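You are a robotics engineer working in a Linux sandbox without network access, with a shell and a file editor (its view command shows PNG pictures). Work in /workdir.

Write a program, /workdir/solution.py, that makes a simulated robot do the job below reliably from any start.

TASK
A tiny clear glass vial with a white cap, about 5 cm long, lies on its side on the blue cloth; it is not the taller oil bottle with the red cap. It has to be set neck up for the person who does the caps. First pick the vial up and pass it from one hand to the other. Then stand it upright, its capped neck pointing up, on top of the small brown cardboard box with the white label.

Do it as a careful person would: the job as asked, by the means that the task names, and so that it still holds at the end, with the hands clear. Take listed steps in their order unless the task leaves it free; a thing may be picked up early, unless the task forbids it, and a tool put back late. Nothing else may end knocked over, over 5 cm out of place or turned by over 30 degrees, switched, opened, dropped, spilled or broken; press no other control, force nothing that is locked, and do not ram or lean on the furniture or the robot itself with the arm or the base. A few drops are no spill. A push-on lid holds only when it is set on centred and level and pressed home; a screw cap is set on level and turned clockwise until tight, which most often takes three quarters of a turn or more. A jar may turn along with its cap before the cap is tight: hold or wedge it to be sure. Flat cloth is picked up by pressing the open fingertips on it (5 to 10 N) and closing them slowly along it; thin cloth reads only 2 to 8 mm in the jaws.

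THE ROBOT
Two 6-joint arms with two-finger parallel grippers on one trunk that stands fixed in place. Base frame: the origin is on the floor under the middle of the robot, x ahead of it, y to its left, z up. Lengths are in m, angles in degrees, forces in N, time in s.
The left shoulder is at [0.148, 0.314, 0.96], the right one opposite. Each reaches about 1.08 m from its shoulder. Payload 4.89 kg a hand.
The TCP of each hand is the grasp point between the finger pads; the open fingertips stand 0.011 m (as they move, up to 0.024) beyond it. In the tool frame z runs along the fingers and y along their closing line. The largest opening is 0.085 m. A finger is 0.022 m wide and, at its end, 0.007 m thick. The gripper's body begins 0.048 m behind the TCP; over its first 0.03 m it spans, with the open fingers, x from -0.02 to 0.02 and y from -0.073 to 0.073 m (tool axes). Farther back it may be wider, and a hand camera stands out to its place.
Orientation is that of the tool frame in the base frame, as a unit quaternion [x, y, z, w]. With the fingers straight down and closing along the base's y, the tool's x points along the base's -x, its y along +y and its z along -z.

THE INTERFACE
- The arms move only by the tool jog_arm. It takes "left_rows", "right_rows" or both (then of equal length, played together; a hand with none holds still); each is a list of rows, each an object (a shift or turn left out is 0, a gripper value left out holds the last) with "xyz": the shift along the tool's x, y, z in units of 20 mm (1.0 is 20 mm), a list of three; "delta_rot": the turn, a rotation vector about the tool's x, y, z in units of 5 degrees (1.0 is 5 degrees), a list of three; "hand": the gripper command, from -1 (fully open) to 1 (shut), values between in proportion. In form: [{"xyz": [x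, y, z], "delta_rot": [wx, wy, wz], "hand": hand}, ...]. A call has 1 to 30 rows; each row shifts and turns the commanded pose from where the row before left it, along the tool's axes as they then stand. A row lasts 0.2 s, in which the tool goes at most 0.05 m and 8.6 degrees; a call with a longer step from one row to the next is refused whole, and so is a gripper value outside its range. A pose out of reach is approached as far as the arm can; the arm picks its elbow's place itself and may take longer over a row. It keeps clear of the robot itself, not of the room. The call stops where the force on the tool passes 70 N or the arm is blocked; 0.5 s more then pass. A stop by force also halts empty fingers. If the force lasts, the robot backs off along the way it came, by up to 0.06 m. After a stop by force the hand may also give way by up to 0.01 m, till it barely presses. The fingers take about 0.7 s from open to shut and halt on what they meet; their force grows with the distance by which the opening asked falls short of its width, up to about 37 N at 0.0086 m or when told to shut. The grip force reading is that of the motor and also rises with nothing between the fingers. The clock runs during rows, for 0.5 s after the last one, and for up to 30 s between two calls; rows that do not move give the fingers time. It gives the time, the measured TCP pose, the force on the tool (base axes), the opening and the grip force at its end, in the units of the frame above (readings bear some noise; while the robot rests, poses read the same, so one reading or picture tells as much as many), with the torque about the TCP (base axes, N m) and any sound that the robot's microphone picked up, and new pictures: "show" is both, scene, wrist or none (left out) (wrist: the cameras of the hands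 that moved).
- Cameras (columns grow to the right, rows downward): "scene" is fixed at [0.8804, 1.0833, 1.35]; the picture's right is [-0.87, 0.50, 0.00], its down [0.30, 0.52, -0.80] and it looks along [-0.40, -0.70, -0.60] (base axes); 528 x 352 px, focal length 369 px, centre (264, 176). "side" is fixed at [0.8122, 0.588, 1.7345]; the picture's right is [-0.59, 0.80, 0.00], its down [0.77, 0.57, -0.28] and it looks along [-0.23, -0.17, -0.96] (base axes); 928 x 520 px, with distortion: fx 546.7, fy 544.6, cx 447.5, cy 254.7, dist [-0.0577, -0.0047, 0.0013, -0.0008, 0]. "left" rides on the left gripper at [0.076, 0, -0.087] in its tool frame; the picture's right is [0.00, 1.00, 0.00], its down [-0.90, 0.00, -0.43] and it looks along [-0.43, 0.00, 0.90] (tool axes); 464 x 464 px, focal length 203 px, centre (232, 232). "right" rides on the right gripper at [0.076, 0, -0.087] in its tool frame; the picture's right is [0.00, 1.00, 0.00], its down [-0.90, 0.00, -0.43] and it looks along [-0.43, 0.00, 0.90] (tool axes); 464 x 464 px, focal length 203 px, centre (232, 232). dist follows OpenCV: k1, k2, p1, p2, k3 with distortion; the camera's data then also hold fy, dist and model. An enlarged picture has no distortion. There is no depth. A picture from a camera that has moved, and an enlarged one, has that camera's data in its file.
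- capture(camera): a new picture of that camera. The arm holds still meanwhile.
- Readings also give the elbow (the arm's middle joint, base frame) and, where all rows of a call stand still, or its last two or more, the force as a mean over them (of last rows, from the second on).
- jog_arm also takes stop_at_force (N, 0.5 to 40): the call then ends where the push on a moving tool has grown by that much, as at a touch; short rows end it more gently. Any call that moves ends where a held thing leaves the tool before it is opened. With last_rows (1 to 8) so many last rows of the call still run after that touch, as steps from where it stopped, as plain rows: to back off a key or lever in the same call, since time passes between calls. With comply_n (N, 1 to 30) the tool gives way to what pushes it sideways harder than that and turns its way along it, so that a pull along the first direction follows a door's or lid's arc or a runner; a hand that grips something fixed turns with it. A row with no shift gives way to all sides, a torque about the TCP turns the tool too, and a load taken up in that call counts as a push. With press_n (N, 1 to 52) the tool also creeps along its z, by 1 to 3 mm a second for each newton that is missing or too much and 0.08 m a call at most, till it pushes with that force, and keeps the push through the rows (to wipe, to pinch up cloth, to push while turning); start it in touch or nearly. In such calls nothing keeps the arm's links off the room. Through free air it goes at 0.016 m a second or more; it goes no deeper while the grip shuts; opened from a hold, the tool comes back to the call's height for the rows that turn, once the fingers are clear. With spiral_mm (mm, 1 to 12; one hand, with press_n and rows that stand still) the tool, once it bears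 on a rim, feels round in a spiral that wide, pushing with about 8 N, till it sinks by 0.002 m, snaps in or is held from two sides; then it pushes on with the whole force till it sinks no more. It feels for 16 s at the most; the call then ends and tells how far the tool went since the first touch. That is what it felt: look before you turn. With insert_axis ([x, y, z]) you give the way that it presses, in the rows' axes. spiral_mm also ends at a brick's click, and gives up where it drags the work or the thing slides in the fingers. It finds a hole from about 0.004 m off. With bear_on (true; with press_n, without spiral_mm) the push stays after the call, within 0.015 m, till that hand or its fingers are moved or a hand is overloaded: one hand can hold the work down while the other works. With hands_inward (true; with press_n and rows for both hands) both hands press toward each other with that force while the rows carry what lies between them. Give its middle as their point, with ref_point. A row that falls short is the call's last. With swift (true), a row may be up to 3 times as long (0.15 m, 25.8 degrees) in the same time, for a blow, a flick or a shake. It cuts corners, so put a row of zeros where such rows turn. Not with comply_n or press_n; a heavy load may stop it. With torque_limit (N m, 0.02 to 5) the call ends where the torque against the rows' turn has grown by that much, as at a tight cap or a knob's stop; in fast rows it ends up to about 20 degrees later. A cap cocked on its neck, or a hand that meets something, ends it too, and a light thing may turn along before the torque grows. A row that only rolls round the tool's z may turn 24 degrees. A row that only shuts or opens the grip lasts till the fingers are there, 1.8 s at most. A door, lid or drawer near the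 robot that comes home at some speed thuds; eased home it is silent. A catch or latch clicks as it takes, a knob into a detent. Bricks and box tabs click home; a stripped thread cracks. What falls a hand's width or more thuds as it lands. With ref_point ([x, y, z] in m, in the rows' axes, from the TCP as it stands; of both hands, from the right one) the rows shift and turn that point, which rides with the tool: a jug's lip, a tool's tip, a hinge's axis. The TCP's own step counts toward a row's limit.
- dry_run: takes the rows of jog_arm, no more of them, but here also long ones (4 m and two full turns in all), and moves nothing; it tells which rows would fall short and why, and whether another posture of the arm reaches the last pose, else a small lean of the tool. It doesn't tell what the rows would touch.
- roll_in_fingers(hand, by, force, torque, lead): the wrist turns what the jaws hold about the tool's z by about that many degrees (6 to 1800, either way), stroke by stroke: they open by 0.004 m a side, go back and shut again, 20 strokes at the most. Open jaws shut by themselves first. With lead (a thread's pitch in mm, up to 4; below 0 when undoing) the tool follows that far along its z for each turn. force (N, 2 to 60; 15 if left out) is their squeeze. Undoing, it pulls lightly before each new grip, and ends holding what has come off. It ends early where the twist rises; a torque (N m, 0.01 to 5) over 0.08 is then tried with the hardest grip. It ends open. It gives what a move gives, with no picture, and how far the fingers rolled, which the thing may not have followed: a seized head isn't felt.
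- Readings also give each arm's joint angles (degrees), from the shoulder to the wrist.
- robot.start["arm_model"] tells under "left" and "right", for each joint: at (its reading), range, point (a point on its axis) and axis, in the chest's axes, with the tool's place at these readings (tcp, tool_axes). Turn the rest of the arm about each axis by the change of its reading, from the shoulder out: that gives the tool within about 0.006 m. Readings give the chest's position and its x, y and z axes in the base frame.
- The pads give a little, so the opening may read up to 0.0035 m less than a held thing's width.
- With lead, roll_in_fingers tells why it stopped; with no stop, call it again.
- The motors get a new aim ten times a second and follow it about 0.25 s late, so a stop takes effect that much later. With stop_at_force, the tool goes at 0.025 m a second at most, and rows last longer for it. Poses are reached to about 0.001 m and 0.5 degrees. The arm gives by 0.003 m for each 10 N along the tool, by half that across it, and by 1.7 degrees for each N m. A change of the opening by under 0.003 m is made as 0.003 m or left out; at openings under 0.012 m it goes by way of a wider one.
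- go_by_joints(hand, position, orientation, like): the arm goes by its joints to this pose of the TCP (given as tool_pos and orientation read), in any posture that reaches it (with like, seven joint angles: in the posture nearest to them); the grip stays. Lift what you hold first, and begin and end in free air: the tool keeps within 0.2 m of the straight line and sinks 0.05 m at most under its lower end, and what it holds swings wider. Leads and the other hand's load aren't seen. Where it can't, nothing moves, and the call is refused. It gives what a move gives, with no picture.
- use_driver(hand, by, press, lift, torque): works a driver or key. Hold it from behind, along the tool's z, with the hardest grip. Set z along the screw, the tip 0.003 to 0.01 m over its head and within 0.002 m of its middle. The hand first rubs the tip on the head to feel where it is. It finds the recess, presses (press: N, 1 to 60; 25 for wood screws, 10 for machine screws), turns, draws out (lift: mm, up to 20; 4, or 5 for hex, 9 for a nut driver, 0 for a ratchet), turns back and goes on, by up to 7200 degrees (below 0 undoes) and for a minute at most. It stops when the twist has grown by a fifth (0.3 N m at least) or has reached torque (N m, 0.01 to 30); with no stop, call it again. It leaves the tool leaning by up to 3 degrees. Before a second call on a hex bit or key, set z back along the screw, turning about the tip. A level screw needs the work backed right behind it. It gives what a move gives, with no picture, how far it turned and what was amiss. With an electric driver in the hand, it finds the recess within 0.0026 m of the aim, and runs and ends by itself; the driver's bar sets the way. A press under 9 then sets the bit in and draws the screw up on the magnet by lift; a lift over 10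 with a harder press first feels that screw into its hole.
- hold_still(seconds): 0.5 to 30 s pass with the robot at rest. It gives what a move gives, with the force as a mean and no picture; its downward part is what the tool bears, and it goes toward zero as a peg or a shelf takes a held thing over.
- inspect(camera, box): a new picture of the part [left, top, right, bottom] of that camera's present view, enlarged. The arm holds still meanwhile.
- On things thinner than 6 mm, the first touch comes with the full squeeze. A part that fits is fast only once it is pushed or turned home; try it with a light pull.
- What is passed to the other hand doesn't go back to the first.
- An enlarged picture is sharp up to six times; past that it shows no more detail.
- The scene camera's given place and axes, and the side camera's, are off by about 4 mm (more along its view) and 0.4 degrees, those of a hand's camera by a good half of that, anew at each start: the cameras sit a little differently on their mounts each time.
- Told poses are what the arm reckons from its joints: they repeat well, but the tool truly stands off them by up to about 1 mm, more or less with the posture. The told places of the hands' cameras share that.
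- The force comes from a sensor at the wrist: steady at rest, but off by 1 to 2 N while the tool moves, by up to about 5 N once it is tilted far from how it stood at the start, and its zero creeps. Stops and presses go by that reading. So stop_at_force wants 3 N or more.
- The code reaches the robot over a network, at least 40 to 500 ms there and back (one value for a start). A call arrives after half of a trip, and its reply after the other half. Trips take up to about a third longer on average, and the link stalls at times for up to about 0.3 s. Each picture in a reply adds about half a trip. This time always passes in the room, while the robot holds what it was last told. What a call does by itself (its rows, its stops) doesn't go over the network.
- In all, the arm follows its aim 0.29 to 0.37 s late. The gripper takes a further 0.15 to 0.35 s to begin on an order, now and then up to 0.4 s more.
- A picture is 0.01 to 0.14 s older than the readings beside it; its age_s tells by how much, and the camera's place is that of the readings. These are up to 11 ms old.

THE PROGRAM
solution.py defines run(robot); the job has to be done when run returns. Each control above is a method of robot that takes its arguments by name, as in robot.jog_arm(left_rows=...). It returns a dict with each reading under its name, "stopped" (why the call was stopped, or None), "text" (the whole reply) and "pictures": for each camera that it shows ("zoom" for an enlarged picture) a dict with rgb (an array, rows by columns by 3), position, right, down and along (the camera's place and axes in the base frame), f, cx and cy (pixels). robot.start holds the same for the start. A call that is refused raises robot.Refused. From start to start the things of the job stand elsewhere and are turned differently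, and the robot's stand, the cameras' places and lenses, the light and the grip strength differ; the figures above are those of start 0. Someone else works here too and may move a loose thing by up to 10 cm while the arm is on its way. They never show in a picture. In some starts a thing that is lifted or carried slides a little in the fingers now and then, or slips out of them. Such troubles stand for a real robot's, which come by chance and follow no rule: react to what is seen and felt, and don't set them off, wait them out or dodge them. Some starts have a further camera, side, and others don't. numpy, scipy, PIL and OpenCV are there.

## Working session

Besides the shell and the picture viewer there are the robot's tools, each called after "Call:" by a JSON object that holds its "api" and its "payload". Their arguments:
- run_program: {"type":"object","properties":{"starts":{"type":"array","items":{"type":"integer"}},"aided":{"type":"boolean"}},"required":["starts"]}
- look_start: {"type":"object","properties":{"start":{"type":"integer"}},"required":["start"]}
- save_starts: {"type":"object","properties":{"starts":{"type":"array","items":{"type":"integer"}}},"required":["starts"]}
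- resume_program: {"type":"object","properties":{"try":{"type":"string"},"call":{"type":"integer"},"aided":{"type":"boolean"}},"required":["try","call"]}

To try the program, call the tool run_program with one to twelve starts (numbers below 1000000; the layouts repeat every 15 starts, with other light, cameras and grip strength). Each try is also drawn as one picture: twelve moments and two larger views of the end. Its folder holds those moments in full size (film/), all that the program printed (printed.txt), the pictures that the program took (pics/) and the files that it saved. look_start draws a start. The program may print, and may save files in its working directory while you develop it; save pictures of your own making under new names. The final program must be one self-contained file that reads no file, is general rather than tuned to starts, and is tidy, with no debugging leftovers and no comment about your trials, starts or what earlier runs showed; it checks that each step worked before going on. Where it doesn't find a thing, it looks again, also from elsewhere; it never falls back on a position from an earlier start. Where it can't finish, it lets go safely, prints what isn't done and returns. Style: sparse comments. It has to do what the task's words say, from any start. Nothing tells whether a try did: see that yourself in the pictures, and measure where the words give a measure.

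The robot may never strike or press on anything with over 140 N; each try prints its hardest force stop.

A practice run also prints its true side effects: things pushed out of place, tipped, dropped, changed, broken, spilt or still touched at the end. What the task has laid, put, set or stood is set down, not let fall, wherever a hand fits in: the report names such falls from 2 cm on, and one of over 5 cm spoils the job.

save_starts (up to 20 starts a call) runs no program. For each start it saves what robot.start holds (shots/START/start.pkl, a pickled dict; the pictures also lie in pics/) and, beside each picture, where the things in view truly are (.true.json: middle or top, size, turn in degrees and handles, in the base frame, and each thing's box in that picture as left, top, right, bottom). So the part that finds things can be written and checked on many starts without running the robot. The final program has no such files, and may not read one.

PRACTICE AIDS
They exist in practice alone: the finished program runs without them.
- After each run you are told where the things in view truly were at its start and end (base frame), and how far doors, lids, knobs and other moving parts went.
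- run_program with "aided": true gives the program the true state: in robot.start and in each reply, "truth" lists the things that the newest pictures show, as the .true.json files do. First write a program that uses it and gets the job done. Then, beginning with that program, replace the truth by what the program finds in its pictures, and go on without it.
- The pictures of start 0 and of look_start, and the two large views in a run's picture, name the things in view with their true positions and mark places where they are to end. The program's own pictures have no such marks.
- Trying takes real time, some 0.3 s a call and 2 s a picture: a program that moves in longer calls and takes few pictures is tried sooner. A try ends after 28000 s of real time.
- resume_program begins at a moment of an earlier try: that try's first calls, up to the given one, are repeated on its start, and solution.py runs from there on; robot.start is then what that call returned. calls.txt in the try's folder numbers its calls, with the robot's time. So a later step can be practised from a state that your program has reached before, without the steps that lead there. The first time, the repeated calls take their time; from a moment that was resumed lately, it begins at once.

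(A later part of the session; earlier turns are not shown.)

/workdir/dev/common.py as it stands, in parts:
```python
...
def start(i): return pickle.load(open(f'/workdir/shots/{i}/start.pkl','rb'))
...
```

Call:
{"api": "run_program", "payload": {"starts": [1,2,3,4,5,6,7,8,9,10,11,12], "aided": true}}

```text
start 1: the program ran to its end; ended at 56 s after 48 calls; force stops 0; side effects: none; picture: runs/004_start1/film.png
truly, at the start (base frame, m): small glass vial middle [0.671, 0.726, 0.768], turned 95.0 degrees; sealed box of earth screws middle [0.506, 0.208, 0.785], turned -53.0 degrees; phone middle [0.549, 0.564, 0.764], turned -90.0 degrees; glasses case lid middle [0.532, 0.65, 0.783], turned to -0.0 degrees (shut 0.0, open 115.0); glasses case middle [0.532, 0.65, 0.767], turned -91.0 degrees; folded tissue middle [0.517, 0.761, 0.766], its own corners [[0.476, 0.789, 0.76], [0.475, 0.787, 0.761], [0.475, 0.785, 0.761], [0.479, 0.79, 0.762]], 27% lying open; steel bracket middle [0.762, 0.264, 0.77], turned -45.0 degrees; cotton swab middle [0.59, 0.718, 0.762], turned 170.0 degrees; padlock key middle [0.576, 0.738, 0.761], turned to 0.0 degrees (shut -35.0, open 35.0); key bunch middle [0.572, 0.762, 0.763], turned -90.0 degrees; steel bracket middle [0.8, -0.122, 0.781], turned -157.0 degrees; steel bracket middle [0.787, 0.3, 0.77], turned 136.0 degrees; red key fob middle [0.541, 0.797, 0.764], turned to 0.0 degrees (shut -35.0, open 35.0); door key middle [0.602, 0.752, 0.761], turned to -0.0 degrees (shut -35.0, open 35.0); steel bracket middle [0.807, -0.148, 0.802], turned -140.0 degrees
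truly, at the end (base frame, m): small glass vial middle [0.506, 0.209, 0.836], turned 154.0 degrees; sealed box of earth screws middle [0.506, 0.208, 0.785], turned -53.0 degrees; white vial cap middle [0.506, 0.209, 0.858], turned 154.0 degrees; phone volume key middle [0.594, 0.526, 0.765], slid to -0.0 (shut 0.0, open 0.001); steel bracket middle [0.745, 0.446, 0.816], turned -44.0 degrees; phone middle [0.549, 0.564, 0.764], turned -90.0 degrees; steel bracket middle [0.763, 0.473, 0.813], turned -31.0 degrees; steel bracket middle [0.775, 0.409, 0.808], turned -74.0 degrees; steel bracket middle [0.789, 0.436, 0.819], turned -34.0 degrees; steel bracket middle [0.777, 0.447, 0.787], turned -41.0 degrees; glasses case lid middle [0.532, 0.65, 0.783], turned to -0.0 degrees (shut 0.0, open 115.0); steel bracket middle [0.792, 0.423, 0.794], turned -36.0 degrees; glasses case middle [0.532, 0.65, 0.767], turned -91.0 degrees; steel bracket middle [0.8, 0.391, 0.795], turned -28.0 degrees; steel bracket middle [0.816, 0.432, 0.806], turned -25.0 degrees; steel bracket middle [0.762, 0.264, 0.77], turned -45.0 degrees
truly, parts that move: glasses case lid turns from 0 (shut) to 115 (open) degrees: -0 at the start, -0 to -0 on the way, -0 at the end; padlock key turns from -35 (shut) to 35 (open) degrees: 0 at the start, 0 to 0 on the way, 0 at the end; red key fob turns from -35 (shut) to 35 (open) degrees: 0 at the start, 0 to 0 on the way, 0 at the end; door key turns from -35 (shut) to 35 (open) degrees: -0 at the start, -0 to -0 on the way, -0 at the end; locker key turns from -35 (shut) to 35 (open) degrees: -0 at the start, -0 to -0 on the way, -0 at the end; phone volume key slides from 0 (shut) to 1 (open) mm: -0 at the start, -0 to -0 on the way, -0 at the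 end

start 2: the program ran to its end; ended at 49 s after 48 calls; force stops 0; side effects: none; picture: runs/004_start2/film.png
truly, at the start (base frame, m): small glass vial middle [0.771, 0.726, 0.768], turned 95.0 degrees; sealed box of earth screws middle [0.55, 0.181, 0.785], turned -70.0 degrees; phone middle [0.649, 0.564, 0.764], turned -90.0 degrees; glasses case lid middle [0.632, 0.65, 0.783], turned to -0.0 degrees (shut 0.0, open 115.0); glasses case middle [0.632, 0.65, 0.767], turned -91.0 degrees; steel bracket middle [0.9, -0.122, 0.781], turned -157.0 degrees; steel bracket middle [0.907, -0.148, 0.802], turned -140.0 degrees; steel bracket middle [0.882, -0.162, 0.774], turned -50.0 degrees
truly, at the end (base frame, m): small glass vial middle [0.55, 0.182, 0.836], turned 153.0 degrees; sealed box of earth screws middle [0.55, 0.181, 0.785], turned -70.0 degrees; white vial cap middle [0.549, 0.182, 0.858], turned 153.0 degrees; phone volume key middle [0.694, 0.526, 0.765], slid to -0.0 (shut 0.0, open 0.001); steel bracket middle [0.845, 0.446, 0.816], turned -44.0 degrees; phone middle [0.649, 0.564, 0.764], turned -90.0 degrees; steel bracket middle [0.863, 0.473, 0.813], turned -31.0 degrees; steel bracket middle [0.875, 0.409, 0.808], turned -74.0 degrees; steel bracket middle [0.889, 0.436, 0.819], turned -34.0 degrees; steel bracket middle [0.877, 0.447, 0.787], turned -41.0 degrees; glasses case lid middle [0.632, 0.65, 0.783], turned to -0.0 degrees (shut 0.0, open 115.0); steel bracket middle [0.892, 0.423, 0.794], turned -36.0 degrees; steel bracket middle [0.9, 0.391, 0.795], turned -28.0 degrees; glasses case middle [0.632, 0.65, 0.767], turned -91.0 degrees; steel bracket middle [0.916, 0.432, 0.806], turned -25.0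 degrees; steel bracket middle [0.903, 0.466, 0.788], turned -50.0 degrees
truly, parts that move: glasses case lid turns from 0 (shut) to 115 (open) degrees: -0 at the start, -0 to -0 on the way, -0 at the end; door key turns from -35 (shut) to 35 (open) degrees: -0 at the start, -0 to -0 on the way, -0 at the end; padlock key turns from -35 (shut) to 35 (open) degrees: 0 at the start, 0 to 0 on the way, 0 at the end; locker key turns from -35 (shut) to 35 (open) degrees: -0 at the start, -0 to -0 on the way, -0 at the end; red key fob turns from -35 (shut) to 35 (open) degrees: 0 at the start, 0 to 0 on the way, 0 at the end; phone volume key slides from 0 (shut) to 1 (open) mm: -0 at the start, -0 to -0 on the way, -0 at the end

start 3: the program ran to its end; ended at 49 s after 48 calls; force stops 0; side effects: none; picture: runs/004_start3/film.png
truly, at the start (base frame, m): small glass vial middle [0.721, 0.726, 0.768], turned 95.0 degrees; sealed box of earth screws middle [0.627, 0.057, 0.785], turned 0.0 degrees; phone middle [0.599, 0.564, 0.764], turned -90.0 degrees; glasses case lid middle [0.582, 0.65, 0.783], turned to -0.0 degrees (shut 0.0, open 115.0); glasses case middle [0.582, 0.65, 0.767], turned -91.0 degrees; folded tissue middle [0.567, 0.761, 0.766], its own corners [[0.526, 0.789, 0.76], [0.525, 0.787, 0.761], [0.525, 0.785, 0.761], [0.529, 0.79, 0.762]], 27% lying open; cotton swab middle [0.64, 0.718, 0.762], turned 170.0 degrees; padlock key middle [0.626, 0.738, 0.761], turned to 0.0 degrees (shut -35.0, open 35.0); key bunch middle [0.622, 0.762, 0.763], turned -90.0 degrees; door key middle [0.652, 0.752, 0.761], turned to -0.0 degrees (shut -35.0, open 35.0); red key fob middle [0.591, 0.797, 0.764], turned to 0.0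 degrees (shut -35.0, open 35.0); white vial cap middle [0.699, 0.724, 0.768], turned 95.0 degrees; steel bracket middle [0.795, 0.446, 0.816], turned -44.0 degrees; locker key middle [0.628, 0.789, 0.761], turned to -0.0 degrees (shut -35.0, open 35.0); steel bracket middle [0.813, 0.473, 0.813], turned -31.0 degrees; plaster box middle [0.68, 0.805, 0.77], turned -111.0 degrees
truly, at the end (base frame, m): small glass vial middle [0.627, 0.057, 0.836], turned 151.0 degrees; sealed box of earth screws middle [0.627, 0.057, 0.785], turned 0.0 degrees; white vial cap middle [0.627, 0.057, 0.858], turned 151.0 degrees; steel bracket middle [0.795, 0.446, 0.816], turned -44.0 degrees; phone middle [0.599, 0.564, 0.764], turned -90.0 degrees; steel bracket middle [0.813, 0.473, 0.813], turned -31.0 degrees; steel bracket middle [0.825, 0.409, 0.808], turned -74.0 degrees; steel bracket middle [0.839, 0.436, 0.819], turned -34.0 degrees; steel bracket middle [0.827, 0.447, 0.787], turned -41.0 degrees; glasses case lid middle [0.582, 0.65, 0.783], turned to -0.0 degrees (shut 0.0, open 115.0); steel bracket middle [0.842, 0.423, 0.794], turned -36.0 degrees; glasses case middle [0.582, 0.65, 0.767], turned -91.0 degrees; steel bracket middle [0.85, 0.391, 0.795], turned -28.0 degrees; steel bracket middle [0.866, 0.432, 0.806], turned -25.0 degrees; steel bracket middle [0.853, 0.466, 0.788], turned -50.0 degrees; steel bracket middle [0.812, 0.264, 0.77], turned -45.0 degrees
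truly, parts that move: glasses case lid turns from 0 (shut) to 115 (open) degrees: -0 at the start, -0 to -0 on the way, -0 at the end; padlock key turns from -35 (shut) to 35 (open) degrees: 0 at the start, 0 to 0 on the way, 0 at the end; door key turns from -35 (shut) to 35 (open) degrees: -0 at the start, -0 to -0 on the way, -0 at the end; red key fob turns from -35 (shut) to 35 (open) degrees: 0 at the start, 0 to 0 on the way, 0 at the end; locker key turns from -35 (shut) to 35 (open) degrees: -0 at the start, -0 to -0 on the way, -0 at the end

start 4: the program ran to its end; ended at 56 s after 48 calls; force stops 0; side effects: none; picture: runs/004_start4/film.png
truly, at the start (base frame, m): small glass vial middle [0.721, 0.726, 0.768], turned 95.0 degrees; sealed box of earth screws middle [0.501, 0.235, 0.785], turned 91.0 degrees; phone middle [0.599, 0.564, 0.764], turned -90.0 degrees; glasses case lid middle [0.582, 0.65, 0.783], turned to -0.0 degrees (shut 0.0, open 115.0); phone volume key middle [0.644, 0.526, 0.765], slid to -0.0 (shut 0.0, open 0.001); glasses case middle [0.582, 0.65, 0.767], turned -91.0 degrees; steel bracket middle [0.812, 0.264, 0.77], turned -45.0 degrees
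truly, at the end (base frame, m): small glass vial middle [0.5, 0.235, 0.836], turned 152.0 degrees; sealed box of earth screws middle [0.501, 0.235, 0.785], turned 91.0 degrees; white vial cap middle [0.5, 0.235, 0.858], turned 152.0 degrees; phone volume key middle [0.644, 0.526, 0.765], slid to -0.0 (shut 0.0, open 0.001); steel bracket middle [0.795, 0.446, 0.816], turned -44.0 degrees; phone middle [0.599, 0.564, 0.764], turned -90.0 degrees; steel bracket middle [0.813, 0.473, 0.813], turned -31.0 degrees; steel bracket middle [0.825, 0.409, 0.808], turned -74.0 degrees; steel bracket middle [0.839, 0.436, 0.819], turned -34.0 degrees; steel bracket middle [0.827, 0.447, 0.787], turned -41.0 degrees; glasses case lid middle [0.582, 0.65, 0.783], turned to -0.0 degrees (shut 0.0, open 115.0); steel bracket middle [0.842, 0.423, 0.794], turned -36.0 degrees; glasses case middle [0.582, 0.65, 0.767], turned -91.0 degrees; steel bracket middle [0.85, 0.391, 0.795], turned -28.0 degrees; steel bracket middle [0.866, 0.432, 0.806], turned -25.0 degrees; steel bracket middle [0.853, 0.466, 0.788], turned -50.0 degrees
truly, parts that move: glasses case lid turns from 0 (shut) to 115 (open) degrees: -0 at the start, -0 to -0 on the way, -0 at the end; phone volume key slides from 0 (shut) to 1 (open) mm: -0 at the start, -0 to -0 on the way, -0 at the end; door key turns from -35 (shut) to 35 (open) degrees: -0 at the start, -0 to -0 on the way, -0 at the end; padlock key turns from -35 (shut) to 35 (open) degrees: 0 at the start, 0 to 0 on the way, 0 at the end; locker key turns from -35 (shut) to 35 (open) degrees: -0 at the start, -0 to -0 on the way, -0 at the end; red key fob turns from -35 (shut) to 35 (open) degrees: 0 at the start, 0 to 0 on the way, 0 at the end

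start 5: the program ran to its end; ended at 69 s after 48 calls; force stops 0; side effects: none; picture: runs/004_start5/film.png
truly, at the start (base frame, m): small glass vial middle [0.671, 0.726, 0.768], turned 95.0 degrees; sealed box of earth screws middle [0.511, 0.227, 0.785], turned -79.0 degrees; phone middle [0.549, 0.564, 0.764], turned -89.0 degrees; glasses case lid middle [0.531, 0.65, 0.783], turned to -0.0 degrees (shut 0.0, open 115.0); glasses case middle [0.531, 0.65, 0.767], turned -90.0 degrees; cotton swab middle [0.589, 0.718, 0.762], turned 170.0 degrees; folded tissue middle [0.516, 0.762, 0.766], its own corners [[0.476, 0.789, 0.76], [0.475, 0.787, 0.761], [0.475, 0.785, 0.761], [0.479, 0.79, 0.762]], 27% lying open; steel bracket middle [0.745, 0.446, 0.816], turned -44.0 degrees; steel bracket middle [0.8, -0.121, 0.781], turned -157.0 degrees; padlock key middle [0.575, 0.738, 0.761], turned to 0.0 degrees (shut -35.0, open 35.0); steel bracket middle [0.807, -0.147, 0.802], turned -140.0 degrees; steel bracket middle [0.782, -0.162, 0.774], turned -50.0 degrees; steel bracket middle [0.763, 0.473, 0.813], turned -31.0 degrees; key bunch middle [0.572, 0.762, 0.763], turned -90.0 degrees; white vial cap middle [0.649, 0.724, 0.768], turned 95.0 degrees; door key middle [0.602, 0.752, 0.761], turned to -0.0 degrees (shut -35.0, open 35.0)
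truly, at the end (base frame, m): small glass vial middle [0.511, 0.227, 0.836], turned 153.0 degrees; sealed box of earth screws middle [0.511, 0.227, 0.785], turned -80.0 degrees; white vial cap middle [0.511, 0.227, 0.858], turned 153.0 degrees; phone volume key middle [0.594, 0.526, 0.765], slid to -0.0 (shut 0.0, open 0.001); steel bracket middle [0.745, 0.446, 0.816], turned -44.0 degrees; phone middle [0.549, 0.564, 0.764], turned -89.0 degrees; steel bracket middle [0.763, 0.473, 0.813], turned -31.0 degrees; steel bracket middle [0.775, 0.409, 0.808], turned -74.0 degrees; steel bracket middle [0.789, 0.436, 0.819], turned -34.0 degrees; steel bracket middle [0.777, 0.447, 0.787], turned -41.0 degrees; glasses case lid middle [0.531, 0.65, 0.783], turned to -0.0 degrees (shut 0.0, open 115.0); steel bracket middle [0.792, 0.423, 0.794], turned -36.0 degrees; steel bracket middle [0.8, 0.391, 0.795], turned -28.0 degrees; glasses case middle [0.531, 0.65, 0.767], turned -90.0 degrees; steel bracket middle [0.762, 0.264, 0.77], turned -45.0 degrees; steel bracket middle [0.816, 0.432, 0.806], turned -25.0 degrees
truly, parts that move: glasses case lid turns from 0 (shut) to 115 (open) degrees: -0 at the start, -0 to -0 on the way, -0 at the end; padlock key turns from -35 (shut) to 35 (open) degrees: 0 at the start, 0 to 0 on the way, 0 at the end; door key turns from -35 (shut) to 35 (open) degrees: -0 at the start, -0 to -0 on the way, -0 at the end; locker key turns from -35 (shut) to 35 (open) degrees: -0 at the start, -0 to -0 on the way, -0 at the end; red key fob turns from -35 (shut) to 35 (open) degrees: 0 at the start, 0 to 0 on the way, 0 at the end; phone volume key slides from 0 (shut) to 1 (open) mm: -0 at the start, -0 to -0 on the way, -0 at the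 end

start 6: the program ran to its end; ended at 63 s after 48 calls; force stops 0; side effects: none; picture: runs/004_start6/film.png
truly, at the start (base frame, m): small glass vial middle [0.771, 0.726, 0.768], turned 95.0 degrees; sealed box of earth screws middle [0.541, 0.087, 0.785], turned 78.0 degrees; phone middle [0.649, 0.564, 0.764], turned -89.0 degrees; glasses case lid middle [0.631, 0.65, 0.783], turned to -0.0 degrees (shut 0.0, open 115.0); steel bracket middle [0.862, 0.264, 0.77], turned -45.0 degrees; steel bracket middle [0.9, -0.121, 0.781], turned -157.0 degrees; steel bracket middle [0.882, -0.162, 0.774], turned -50.0 degrees; steel bracket middle [0.907, -0.147, 0.802], turned -140.0 degrees; glasses case middle [0.631, 0.65, 0.767], turned -90.0 degrees
truly, at the end (base frame, m): small glass vial middle [0.54, 0.088, 0.836], turned 154.0 degrees; sealed box of earth screws middle [0.541, 0.087, 0.785], turned 78.0 degrees; white vial cap middle [0.54, 0.088, 0.858], turned 154.0 degrees; steel bracket middle [0.845, 0.446, 0.816], turned -44.0 degrees; phone middle [0.649, 0.564, 0.764], turned -89.0 degrees; steel bracket middle [0.863, 0.473, 0.813], turned -31.0 degrees; steel bracket middle [0.875, 0.409, 0.808], turned -74.0 degrees; steel bracket middle [0.889, 0.436, 0.819], turned -34.0 degrees; steel bracket middle [0.877, 0.447, 0.787], turned -41.0 degrees; glasses case lid middle [0.631, 0.65, 0.783], turned to -0.0 degrees (shut 0.0, open 115.0); steel bracket middle [0.892, 0.423, 0.794], turned -36.0 degrees; steel bracket middle [0.9, 0.391, 0.795], turned -28.0 degrees; glasses case middle [0.631, 0.65, 0.767], turned -90.0 degrees; steel bracket middle [0.916, 0.432, 0.806], turned -25.0 degrees; steel bracket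 middle [0.903, 0.466, 0.788], turned -50.0 degrees; steel bracket middle [0.886, 0.3, 0.77], turned 136.0 degrees
truly, parts that move: glasses case lid turns from 0 (shut) to 115 (open) degrees: -0 at the start, -0 to -0 on the way, -0 at the end; door key turns from -35 (shut) to 35 (open) degrees: -0 at the start, -0 to -0 on the way, -0 at the end; padlock key turns from -35 (shut) to 35 (open) degrees: 0 at the start, 0 to 0 on the way, 0 at the end; locker key turns from -35 (shut) to 35 (open) degrees: -0 at the start, -0 to -0 on the way, -0 at the end; red key fob turns from -35 (shut) to 35 (open) degrees: 0 at the start, 0 to 0 on the way, 0 at the end

start 7: the program ran to its end; ended at 52 s after 48 calls; force stops 0; side effects: none; picture: runs/004_start7/film.png
truly, at the start (base frame, m): small glass vial middle [0.671, 0.726, 0.768], turned 95.0 degrees; sealed box of earth screws middle [0.463, 0.227, 0.785], turned -55.0 degrees; phone middle [0.549, 0.564, 0.764], turned -90.0 degrees; glasses case lid middle [0.532, 0.65, 0.783], turned to -0.0 degrees (shut 0.0, open 115.0); glasses case middle [0.532, 0.65, 0.767], turned -91.0 degrees; cotton swab middle [0.59, 0.718, 0.762], turned 170.0 degrees; steel bracket middle [0.745, 0.446, 0.816], turned -44.0 degrees; folded tissue middle [0.517, 0.761, 0.766], its own corners [[0.476, 0.789, 0.76], [0.475, 0.787, 0.761], [0.475, 0.785, 0.761], [0.479, 0.79, 0.762]], 27% lying open; padlock key middle [0.576, 0.738, 0.761], turned to 0.0 degrees (shut -35.0, open 35.0); steel bracket middle [0.763, 0.473, 0.813], turned -31.0 degrees; key bunch middle [0.572, 0.762, 0.763], turned -90.0 degrees; door key middle [0.602, 0.752, 0.761], turned to -0.0 degrees (shut -35.0, open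 35.0); white vial cap middle [0.649, 0.724, 0.768], turned 95.0 degrees; red key fob middle [0.541, 0.797, 0.764], turned to 0.0 degrees (shut -35.0, open 35.0); steel bracket middle [0.775, 0.409, 0.808], turned -74.0 degrees; steel bracket middle [0.762, 0.264, 0.77], turned -45.0 degrees
truly, at the end (base frame, m): small glass vial middle [0.463, 0.228, 0.836], turned 155.0 degrees; sealed box of earth screws middle [0.463, 0.227, 0.785], turned -55.0 degrees; white vial cap middle [0.463, 0.228, 0.858], turned 155.0 degrees; phone volume key middle [0.594, 0.526, 0.765], slid to -0.0 (shut 0.0, open 0.001); steel bracket middle [0.745, 0.446, 0.816], turned -44.0 degrees; phone middle [0.549, 0.564, 0.764], turned -90.0 degrees; steel bracket middle [0.763, 0.473, 0.813], turned -31.0 degrees; steel bracket middle [0.775, 0.409, 0.808], turned -74.0 degrees; steel bracket middle [0.789, 0.436, 0.819], turned -34.0 degrees; steel bracket middle [0.777, 0.447, 0.787], turned -41.0 degrees; glasses case lid middle [0.532, 0.65, 0.783], turned to -0.0 degrees (shut 0.0, open 115.0); steel bracket middle [0.792, 0.423, 0.794], turned -36.0 degrees; glasses case middle [0.532, 0.65, 0.767], turned -91.0 degrees; steel bracket middle [0.8, 0.391, 0.795], turned -28.0 degrees; steel bracket middle [0.816, 0.432, 0.806], turned -25.0 degrees; steel bracket middle [0.803, 0.466, 0.788], turned -50.0 degrees
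truly, parts that move: glasses case lid turns from 0 (shut) to 115 (open) degrees: -0 at the start, -0 to -0 on the way, -0 at the end; padlock key turns from -35 (shut) to 35 (open) degrees: 0 at the start, 0 to 0 on the way, 0 at the end; door key turns from -35 (shut) to 35 (open) degrees: -0 at the start, -0 to -0 on the way, -0 at the end; red key fob turns from -35 (shut) to 35 (open) degrees: 0 at the start, 0 to 0 on the way, 0 at the end; locker key turns from -35 (shut) to 35 (open) degrees: -0 at the start, -0 to -0 on the way, -0 at the end; phone power key slides from 0 (shut) to 1 (open) mm: -0 at the start, -0 to -0 on the way, -0 at the end; phone volume key slides from 0 (shut) to 1 (open) mm: -0 at the start, -0 to -0 on the way, -0 at the end

start 8: the program ran to its end; ended at 68 s after 48 calls; force stops 0; side effects: none; picture: runs/004_start8/film.png
truly, at the start (base frame, m): small glass vial middle [0.671, 0.726, 0.768], turned 95.0 degrees; sealed box of earth screws middle [0.448, 0.197, 0.785], turned -121.0 degrees; glasses case lid middle [0.531, 0.65, 0.783], turned to -0.0 degrees (shut 0.0, open 115.0); glasses case middle [0.531, 0.65, 0.767], turned -90.0 degrees; phone middle [0.549, 0.564, 0.764], turned -89.0 degrees; folded tissue middle [0.516, 0.762, 0.766], its own corners [[0.476, 0.789, 0.76], [0.475, 0.787, 0.761], [0.475, 0.785, 0.761], [0.479, 0.79, 0.762]], 27% lying open; cotton swab middle [0.589, 0.718, 0.762], turned 170.0 degrees; padlock key middle [0.575, 0.738, 0.761], turned to 0.0 degrees (shut -35.0, open 35.0); red key fob middle [0.541, 0.797, 0.764], turned to 0.0 degrees (shut -35.0, open 35.0); steel bracket middle [0.8, -0.121, 0.781], turned -157.0 degrees; door key middle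 [0.602, 0.752, 0.761], turned to -0.0 degrees (shut -35.0, open 35.0); steel bracket middle [0.807, -0.147, 0.802], turned -140.0 degrees; locker key middle [0.578, 0.79, 0.761], turned to -0.0 degrees (shut -35.0, open 35.0); steel bracket middle [0.782, -0.162, 0.774], turned -50.0 degrees; white vial cap middle [0.649, 0.724, 0.768], turned 95.0 degrees; steel bracket middle [0.819, -0.161, 0.78], turned -176.0 degrees
truly, at the end (base frame, m): small glass vial middle [0.449, 0.198, 0.836], turned 154.0 degrees; sealed box of earth screws middle [0.448, 0.197, 0.785], turned -121.0 degrees; white vial cap middle [0.449, 0.198, 0.858], turned 154.0 degrees; phone volume key middle [0.594, 0.526, 0.765], slid to -0.0 (shut 0.0, open 0.001); steel bracket middle [0.745, 0.446, 0.816], turned -44.0 degrees; phone middle [0.549, 0.564, 0.764], turned -89.0 degrees; steel bracket middle [0.763, 0.473, 0.813], turned -31.0 degrees; steel bracket middle [0.775, 0.409, 0.808], turned -74.0 degrees; steel bracket middle [0.789, 0.436, 0.819], turned -34.0 degrees; steel bracket middle [0.777, 0.447, 0.787], turned -41.0 degrees; glasses case lid middle [0.531, 0.65, 0.783], turned to -0.0 degrees (shut 0.0, open 115.0); steel bracket middle [0.792, 0.423, 0.794], turned -36.0 degrees; steel bracket middle [0.8, 0.391, 0.795], turned -28.0 degrees; glasses case middle [0.531, 0.65, 0.767], turned -90.0 degrees; steel bracket middle [0.816, 0.432, 0.806], turned -25.0 degrees; steel bracket middle [0.803, 0.466, 0.788], turned -50.0 degrees
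truly, parts that move: glasses case lid turns from 0 (shut) to 115 (open) degrees: -0 at the start, -0 to -0 on the way, -0 at the end; padlock key turns from -35 (shut) to 35 (open) degrees: 0 at the start, 0 to 0 on the way, 0 at the end; red key fob turns from -35 (shut) to 35 (open) degrees: 0 at the start, 0 to 0 on the way, 0 at the end; door key turns from -35 (shut) to 35 (open) degrees: -0 at the start, -0 to -0 on the way, -0 at the end; locker key turns from -35 (shut) to 35 (open) degrees: -0 at the start, -0 to -0 on the way, -0 at the end; phone volume key slides from 0 (shut) to 1 (open) mm: -0 at the start, -0 to -0 on the way, -0 at the end

start 9: the program ran to its end; ended at 56 s after 48 calls; force stops 0; side effects: none; picture: runs/004_start9/film.png
truly, at the start (base frame, m): small glass vial middle [0.671, 0.726, 0.768], turned 95.0 degrees; sealed box of earth screws middle [0.489, 0.007, 0.785], turned -31.0 degrees; phone middle [0.549, 0.564, 0.764], turned -90.0 degrees; glasses case lid middle [0.532, 0.65, 0.783], turned to -0.0 degrees (shut 0.0, open 115.0); glasses case middle [0.532, 0.65, 0.767], turned -91.0 degrees; folded tissue middle [0.517, 0.761, 0.766], its own corners [[0.476, 0.789, 0.76], [0.475, 0.787, 0.761], [0.475, 0.785, 0.761], [0.479, 0.79, 0.762]], 27% lying open; steel bracket middle [0.745, 0.446, 0.816], turned -44.0 degrees; cotton swab middle [0.59, 0.718, 0.762], turned 170.0 degrees; steel bracket middle [0.762, 0.264, 0.77], turned -45.0 degrees; padlock key middle [0.576, 0.738, 0.761], turned to 0.0 degrees (shut -35.0, open 35.0); steel bracket middle [0.763, 0.473, 0.813], turned -31.0 degrees; key bunch middle [0.572, 0.762, 0.763], turned -90.0 degrees; door key middle [0.602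, 0.752, 0.761], turned to -0.0 degrees (shut -35.0, open 35.0); white vial cap middle [0.649, 0.724, 0.768], turned 95.0 degrees; red key fob middle [0.541, 0.797, 0.764], turned to 0.0 degrees (shut -35.0, open 35.0); steel bracket middle [0.775, 0.409, 0.808], turned -74.0 degrees
truly, at the end (base frame, m): small glass vial middle [0.488, 0.006, 0.836], turned 152.0 degrees; sealed box of earth screws middle [0.489, 0.007, 0.785], turned -31.0 degrees; white vial cap middle [0.488, 0.006, 0.858], turned 152.0 degrees; steel bracket middle [0.745, 0.446, 0.816], turned -44.0 degrees; phone middle [0.549, 0.564, 0.764], turned -90.0 degrees; steel bracket middle [0.763, 0.473, 0.813], turned -31.0 degrees; steel bracket middle [0.775, 0.409, 0.808], turned -74.0 degrees; steel bracket middle [0.789, 0.436, 0.819], turned -34.0 degrees; steel bracket middle [0.777, 0.447, 0.787], turned -41.0 degrees; glasses case lid middle [0.532, 0.65, 0.783], turned to -0.0 degrees (shut 0.0, open 115.0); steel bracket middle [0.792, 0.423, 0.794], turned -36.0 degrees; steel bracket middle [0.8, 0.391, 0.795], turned -28.0 degrees; glasses case middle [0.532, 0.65, 0.767], turned -91.0 degrees; steel bracket middle [0.816, 0.432, 0.806], turned -25.0 degrees; steel bracket middle [0.803, 0.466, 0.788], turned -50.0 degrees; steel bracket middle [0.787, 0.3, 0.77], turned 136.0 degrees
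truly, parts that move: glasses case lid turns from 0 (shut) to 115 (open) degrees: -0 at the start, -0 to -0 on the way, -0 at the end; padlock key turns from -35 (shut) to 35 (open) degrees: 0 at the start, 0 to 0 on the way, 0 at the end; door key turns from -35 (shut) to 35 (open) degrees: -0 at the start, -0 to -0 on the way, -0 at the end; red key fob turns from -35 (shut) to 35 (open) degrees: 0 at the start, 0 to 0 on the way, 0 at the end; locker key turns from -35 (shut) to 35 (open) degrees: -0 at the start, -0 to -0 on the way, -0 at the end

start 10: the program ran to its end; ended at 55 s after 48 calls; force stops 0; side effects: none; picture: runs/004_start10/film.png
truly, at the start (base frame, m): small glass vial middle [0.721, 0.776, 0.768], turned 95.0 degrees; sealed box of earth screws middle [0.483, 0.251, 0.785], turned -104.0 degrees; steel bracket middle [0.85, -0.072, 0.781], turned -157.0 degrees; steel bracket middle [0.857, -0.098, 0.802], turned -140.0 degrees; steel bracket middle [0.832, -0.112, 0.774], turned -50.0 degrees; steel bracket middle [0.869, -0.112, 0.78], turned -176.0 degrees; phone middle [0.599, 0.614, 0.764], turned -90.0 degrees; steel bracket middle [0.884, -0.13, 0.793], turned -23.0 degrees
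truly, at the end (base frame, m): small glass vial middle [0.482, 0.252, 0.836], turned 155.0 degrees; sealed box of earth screws middle [0.483, 0.251, 0.785], turned -104.0 degrees; white vial cap middle [0.482, 0.252, 0.858], turned 155.0 degrees; steel bracket middle [0.795, 0.496, 0.816], turned -44.0 degrees; phone volume key middle [0.644, 0.576, 0.765], slid to -0.0 (shut 0.0, open 0.001); steel bracket middle [0.825, 0.459, 0.808], turned -74.0 degrees; phone middle [0.599, 0.614, 0.764], turned -90.0 degrees; steel bracket middle [0.813, 0.523, 0.813], turned -31.0 degrees; steel bracket middle [0.839, 0.486, 0.819], turned -34.0 degrees; steel bracket middle [0.827, 0.497, 0.787], turned -41.0 degrees; steel bracket middle [0.842, 0.473, 0.794], turned -36.0 degrees; steel bracket middle [0.85, 0.441, 0.795], turned -28.0 degrees; steel bracket middle [0.812, 0.314, 0.77], turned -45.0 degrees; steel bracket middle [0.837, 0.35, 0.77], turned 136.0 degrees; steel bracket middle [0.866, 0.482, 0.806], turned -25.0 degrees; steel bracket middle [0.853, 0.516, 0.788], turned -50.0 degrees
truly, parts that move: glasses case lid turns from 0 (shut) to 115 (open) degrees: -0 at the start, -0 to -0 on the way, -0 at the end; door key turns from -35 (shut) to 35 (open) degrees: -0 at the start, -0 to -0 on the way, -0 at the end; padlock key turns from -35 (shut) to 35 (open) degrees: 0 at the start, 0 to 0 on the way, 0 at the end; locker key turns from -35 (shut) to 35 (open) degrees: -0 at the start, -0 to -0 on the way, -0 at the end; red key fob turns from -35 (shut) to 35 (open) degrees: 0 at the start, 0 to 0 on the way, 0 at the end; phone volume key slides from 0 (shut) to 1 (open) mm: -0 at the start, -0 to -0 on the way, -0 at the end

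start 11: the program ran to its end; ended at 55 s after 48 calls; force stops 0; side effects: none; picture: runs/004_start11/film.png
truly, at the start (base frame, m): small glass vial middle [0.721, 0.776, 0.768], turned 95.0 degrees; sealed box of earth screws middle [0.528, 0.207, 0.785], turned 136.0 degrees; phone middle [0.599, 0.614, 0.764], turned -89.0 degrees; glasses case lid middle [0.581, 0.7, 0.783], turned to -0.0 degrees (shut 0.0, open 115.0); glasses case middle [0.581, 0.7, 0.767], turned -90.0 degrees; steel bracket middle [0.85, -0.071, 0.781], turned -157.0 degrees; steel bracket middle [0.857, -0.097, 0.802], turned -140.0 degrees; steel bracket middle [0.832, -0.112, 0.774], turned -50.0 degrees; steel bracket middle [0.795, 0.496, 0.816], turned -44.0 degrees; steel bracket middle [0.869, -0.111, 0.78], turned -176.0 degrees; steel bracket middle [0.884, -0.13, 0.793], turned -23.0 degrees; steel bracket middle [0.813, 0.523, 0.813], turned -31.0 degrees; steel bracket middle [0.893, -0.087, 0.77], turned -107.0 degrees; cotton swab middle [0.639, 0.768, 0.762], turned 170.0 degrees; folded tissue middle [0.566, 0.812, 0.766], its own corners [[0.526, 0.839, 0.76], [0.525, 0.837, 0.761], [0.525, 0.835, 0.761], [0.529, 0.84, 0.762]], 27% lying open; steel bracket middle [0.825, 0.459, 0.808], turned -74.0 degrees
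truly, at the end (base frame, m): small glass vial middle [0.528, 0.207, 0.836], turned 152.0 degrees; sealed box of earth screws middle [0.528, 0.207, 0.785], turned 136.0 degrees; white vial cap middle [0.528, 0.207, 0.858], turned 152.0 degrees; steel bracket middle [0.795, 0.496, 0.816], turned -44.0 degrees; phone volume key middle [0.644, 0.576, 0.765], slid to -0.0 (shut 0.0, open 0.001); steel bracket middle [0.825, 0.459, 0.808], turned -74.0 degrees; phone middle [0.599, 0.614, 0.764], turned -89.0 degrees; steel bracket middle [0.813, 0.523, 0.813], turned -31.0 degrees; steel bracket middle [0.839, 0.486, 0.819], turned -34.0 degrees; steel bracket middle [0.827, 0.497, 0.787], turned -41.0 degrees; steel bracket middle [0.842, 0.473, 0.794], turned -36.0 degrees; steel bracket middle [0.85, 0.441, 0.795], turned -28.0 degrees; steel bracket middle [0.812, 0.314, 0.77], turned -45.0 degrees; steel bracket middle [0.836, 0.35, 0.77], turned 136.0 degrees; steel bracket middle [0.866, 0.482, 0.806], turned -25.0 degrees; steel bracket middle [0.853, 0.516, 0.788], turned -50.0 degrees
truly, parts that move: glasses case lid turns from 0 (shut) to 115 (open) degrees: -0 at the start, -0 to -0 on the way, -0 at the end; door key turns from -35 (shut) to 35 (open) degrees: -0 at the start, -0 to -0 on the way, -0 at the end; padlock key turns from -35 (shut) to 35 (open) degrees: 0 at the start, 0 to 0 on the way, 0 at the end; locker key turns from -35 (shut) to 35 (open) degrees: -0 at the start, -0 to -0 on the way, -0 at the end; red key fob turns from -35 (shut) to 35 (open) degrees: 0 at the start, 0 to 0 on the way, 0 at the end; phone volume key slides from 0 (shut) to 1 (open) mm: -0 at the start, -0 to -0 on the way, -0 at the end

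start 12: the program ran to its end; ended at 52 s after 48 calls; force stops 0; side effects: none; picture: runs/004_start12/film.png
truly, at the start (base frame, m): small glass vial middle [0.721, 0.776, 0.768], turned 95.0 degrees; sealed box of earth screws middle [0.549, 0.222, 0.785], turned 39.0 degrees; phone middle [0.599, 0.614, 0.764], turned -90.0 degrees; glasses case lid middle [0.582, 0.7, 0.783], turned to -0.0 degrees (shut 0.0, open 115.0); steel bracket middle [0.85, -0.072, 0.781], turned -157.0 degrees; steel bracket middle [0.857, -0.098, 0.802], turned -140.0 degrees; steel bracket middle [0.832, -0.112, 0.774], turned -50.0 degrees; glasses case middle [0.582, 0.7, 0.767], turned -91.0 degrees; steel bracket middle [0.869, -0.112, 0.78], turned -176.0 degrees; steel bracket middle [0.884, -0.13, 0.793], turned -23.0 degrees; steel bracket middle [0.893, -0.087, 0.77], turned -107.0 degrees
truly, at the end (base frame, m): small glass vial middle [0.548, 0.223, 0.836], turned 155.0 degrees; sealed box of earth screws middle [0.549, 0.222, 0.785], turned 39.0 degrees; white vial cap middle [0.548, 0.223, 0.858], turned 155.0 degrees; steel bracket middle [0.795, 0.496, 0.816], turned -44.0 degrees; phone volume key middle [0.644, 0.576, 0.765], slid to -0.0 (shut 0.0, open 0.001); steel bracket middle [0.825, 0.459, 0.808], turned -74.0 degrees; phone middle [0.599, 0.614, 0.764], turned -90.0 degrees; steel bracket middle [0.813, 0.523, 0.813], turned -31.0 degrees; steel bracket middle [0.839, 0.486, 0.819], turned -34.0 degrees; steel bracket middle [0.827, 0.497, 0.787], turned -41.0 degrees; steel bracket middle [0.842, 0.473, 0.794], turned -36.0 degrees; steel bracket middle [0.85, 0.441, 0.795], turned -28.0 degrees; steel bracket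 middle [0.812, 0.314, 0.77], turned -45.0 degrees; steel bracket middle [0.837, 0.35, 0.77], turned 136.0 degrees; steel bracket middle [0.866, 0.482, 0.806], turned -25.0 degrees; steel bracket middle [0.853, 0.516, 0.788], turned -50.0 degrees
truly, parts that move: glasses case lid turns from 0 (shut) to 115 (open) degrees: -0 at the start, -0 to -0 on the way, -0 at the end; door key turns from -35 (shut) to 35 (open) degrees: -0 at the start, -0 to -0 on the way, -0 at the end; padlock key turns from -35 (shut) to 35 (open) degrees: 0 at the start, 0 to 0 on the way, 0 at the end; locker key turns from -35 (shut) to 35 (open) degrees: -0 at the start, -0 to -0 on the way, -0 at the end; red key fob turns from -35 (shut) to 35 (open) degrees: 0 at the start, 0 to 0 on the way, 0 at the end; phone volume key slides from 0 (shut) to 1 (open) mm: -0 at the start, -0 to -0 on the way, -0 at the end
```

```bash
cd /workdir; ls runs
```

```text
002_start3
003_start0
004_start1
004_start10
004_start11
004_start12
004_start2
004_start3
004_start4
004_start5
004_start6
004_start7
004_start8
004_start9
```

```bash
cd /workdir
cp solution.py dev/aided1.py; grep -c blocked runs/004*/log.txt | tr '\n' ' '; for t in lifted near above; do grep -h "VIAL $t" runs/004*/log.txt | cut -c1-150 | tr -s ' '| sed 's/box.*//' | awk -F'[][]' '{print $1,$3,"|",$6,"|",$10}'; done; grep -h "^both left" runs/004*/log.txt | sed 's/.*F /F /' | cut -c1-70
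```

```text
runs/004_start1/log.txt:0 runs/004_start10/log.txt:0 runs/004_start11/log.txt:0 runs/004_start12/log.txt:0 runs/004_start2/log.txt:0 runs/004_start3/log.txt:0 runs/004_start4/log.txt:0 runs/004_start5/log.txt:0 runs/004_start6/log.txt:0 runs/004_start7/log.txt:0 runs/004_start8/log.txt:0 runs/004_start9/log.txt:0 VIAL lifted   96.0 90  | 13.9 -0.4 16.3 | -203.8 645.7 155.8
VIAL lifted   95.0 90  | 14.3 0.4 17.3 | -160.5 734.1 214.5
VIAL lifted   96.0 90  | 13.8 0.2 16.5 | -159.9 747. 174.8
VIAL lifted   97.0 90  | 13.7 0.2 17.  | -161.8 742.8 201.3
VIAL lifted   97.0 90  | 13.1 -0.3 17.6 | -210.8 717.3 200.6
VIAL lifted   97.0 90  | 14.1 -0.3 16.9 | -247.9 684.3 186.5
VIAL lifted   96.0 90  | 13.9 0.4 17.5 | -251.4 659.8 141.1
VIAL lifted   95.0 90  | 14.3 0.4 17.  | -110. 710.9 189.1
VIAL lifted   97.0 89  | 13.7 0.7 16.8 | -212. 680.4 143.2
VIAL lifted   97.0 90  | 14.3 -0.3 17.4 | -202.5 648.9 143.9
VIAL lifted   96.0 90  | 13.1 -0.3 17.3 | -110.4 722.9 128.8
VIAL lifted   95.0 90  | 14.1 -0.4 17.6 | -203.9 643. 170.1
VIAL near   162.0 48  | 14. -1. 17.4 |  0.6 0.3 75.7
VIAL near   164.0 51  | 13. -0.8 18.  | -0.3 0.2 74.5
VIAL near   160.0 45  | 14.3 -0.5 16.4 |  0. -0.4 74.5
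VIAL near   164.0 50  | 13.2 -1.1 17.5 | -0.7 0.4 74. 
VIAL near   161.0 46  | 12.8 -0.7 18.3 | -0. -0.6 75. 
VIAL near   160.0 45  | 13.9 -1.3 17.4 |  0.6 -0.7 74.4
VIAL near   160.0 45  | 13.5 -0.8 16.9 |  0.2 0.2 74.8
VIAL near   161.0 45  | 13.6 0.3 16.9 |  0.2 -0.3 74.9
VIAL near   164.0 48  | 13.3 -0.9 16.3 |  0.2 1. 75.4
VIAL near   162.0 45  | 14.3 -0.2 17.5 | -0. 0.3 74.7
VIAL near   162.0 48  | 14.5 0.1 18.1 | -1. -0.4 74.6
VIAL near   159.0 45  | 13.8 -0.4 17.5 |  0.3 -0. 76.5
VIAL above   153.0 2  |  77.2 42.7 224.3 | -0.9 0.6 25.2
VIAL above   155.0 1  |  45.9 120. 195.2 |  1.2 0.6 25.7
VIAL above   152.0 1  |  79.3 72.6 227.  |  0.2 -0.4 26.9
VIAL above   155.0 2  |  63.9 53.9 219.3 |  0.7 0.5 27.9
VIAL above   153.0 1  |  95.6 100.7 246.3 |  1. -0.3 25.5
VIAL above   151.0 1  | 180.4 -26. 333.  | -0.6 0.5 27.4
VIAL above   152.0 1  |  57.7 99.2 207.5 | -0.3 0.2 26. 
VIAL above   153.0 0  |  61.6 40.4 214.1 | -0.3 0.2 26.1
VIAL above   154.0 1  | 160.2 108.7 313.2 | -0.9 0.7 28.9
VIAL above   155.0 2  |  63. 88.2 212.2 | -0. 0.3 26.1
VIAL above   154.0 0  |  82.9 102. 234.3 | -0.7 0.8 26.6
VIAL above   152.0 0  | 219.2 61.6 367.7 |  1.1 0.2 25.4
F [2.4, 1.3, -0.1] M [-0.15, 0.23, -0.28] w 0.0167 41.9 [-12.6, 17.1, 
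F [-2.0, 1.4, -1.5] M [-0.41, -0.18, 0.21] w 0.0168 45.2 [-11.6, 22.6,
F [1.5, 3.8, -4.3] M [-0.67, 0.16, -0.16] w 0.0168 23.4 [-11.5, 22.5, 
F [1.8, -0.9, 1.4] M [0.33, 0.1, -0.13] w 0.0168 25.8 [-11.5, 22.5, 0.
F [-0.2, 1.0, -1.4] M [-0.27, -0.02, 0.1] w 0.0168 28.4 [-10.5, 27.7, 
F [-2.1, -1.3, -1.4] M [0.06, -0.2, 0.25] w 0.0168 25.6 [-11.5, 22.5, 
F [1.2, -0.9, -1.3] M [0.01, 0.11, -0.1] w 0.0167 41.9 [-11.5, 22.5, 0
F [-2.5, 1.4, 3.5] M [0.24, -0.33, 0.25] w 0.0168 35.9 [-12.9, 17.0, 0
F [-1.0, 1.3, -0.6] M [-0.05, -0.04, 0.05] w 0.0168 30.8 [-10.6, 27.7,
F [-1.0, -0.3, -1.3] M [-0.05, -0.05, 0.12] w 0.0167 26.1 [-12.7, 17.1
F [-0.9, 0.6, -0.3] M [-0.02, -0.08, 0.11] w 0.0167 37.7 [-12.8, 17.0,
F [-2.1, 2.0, -0.7] M [-0.3, -0.11, 0.2] w 0.0169 28.9 [-12.7, 17.1, 0
```

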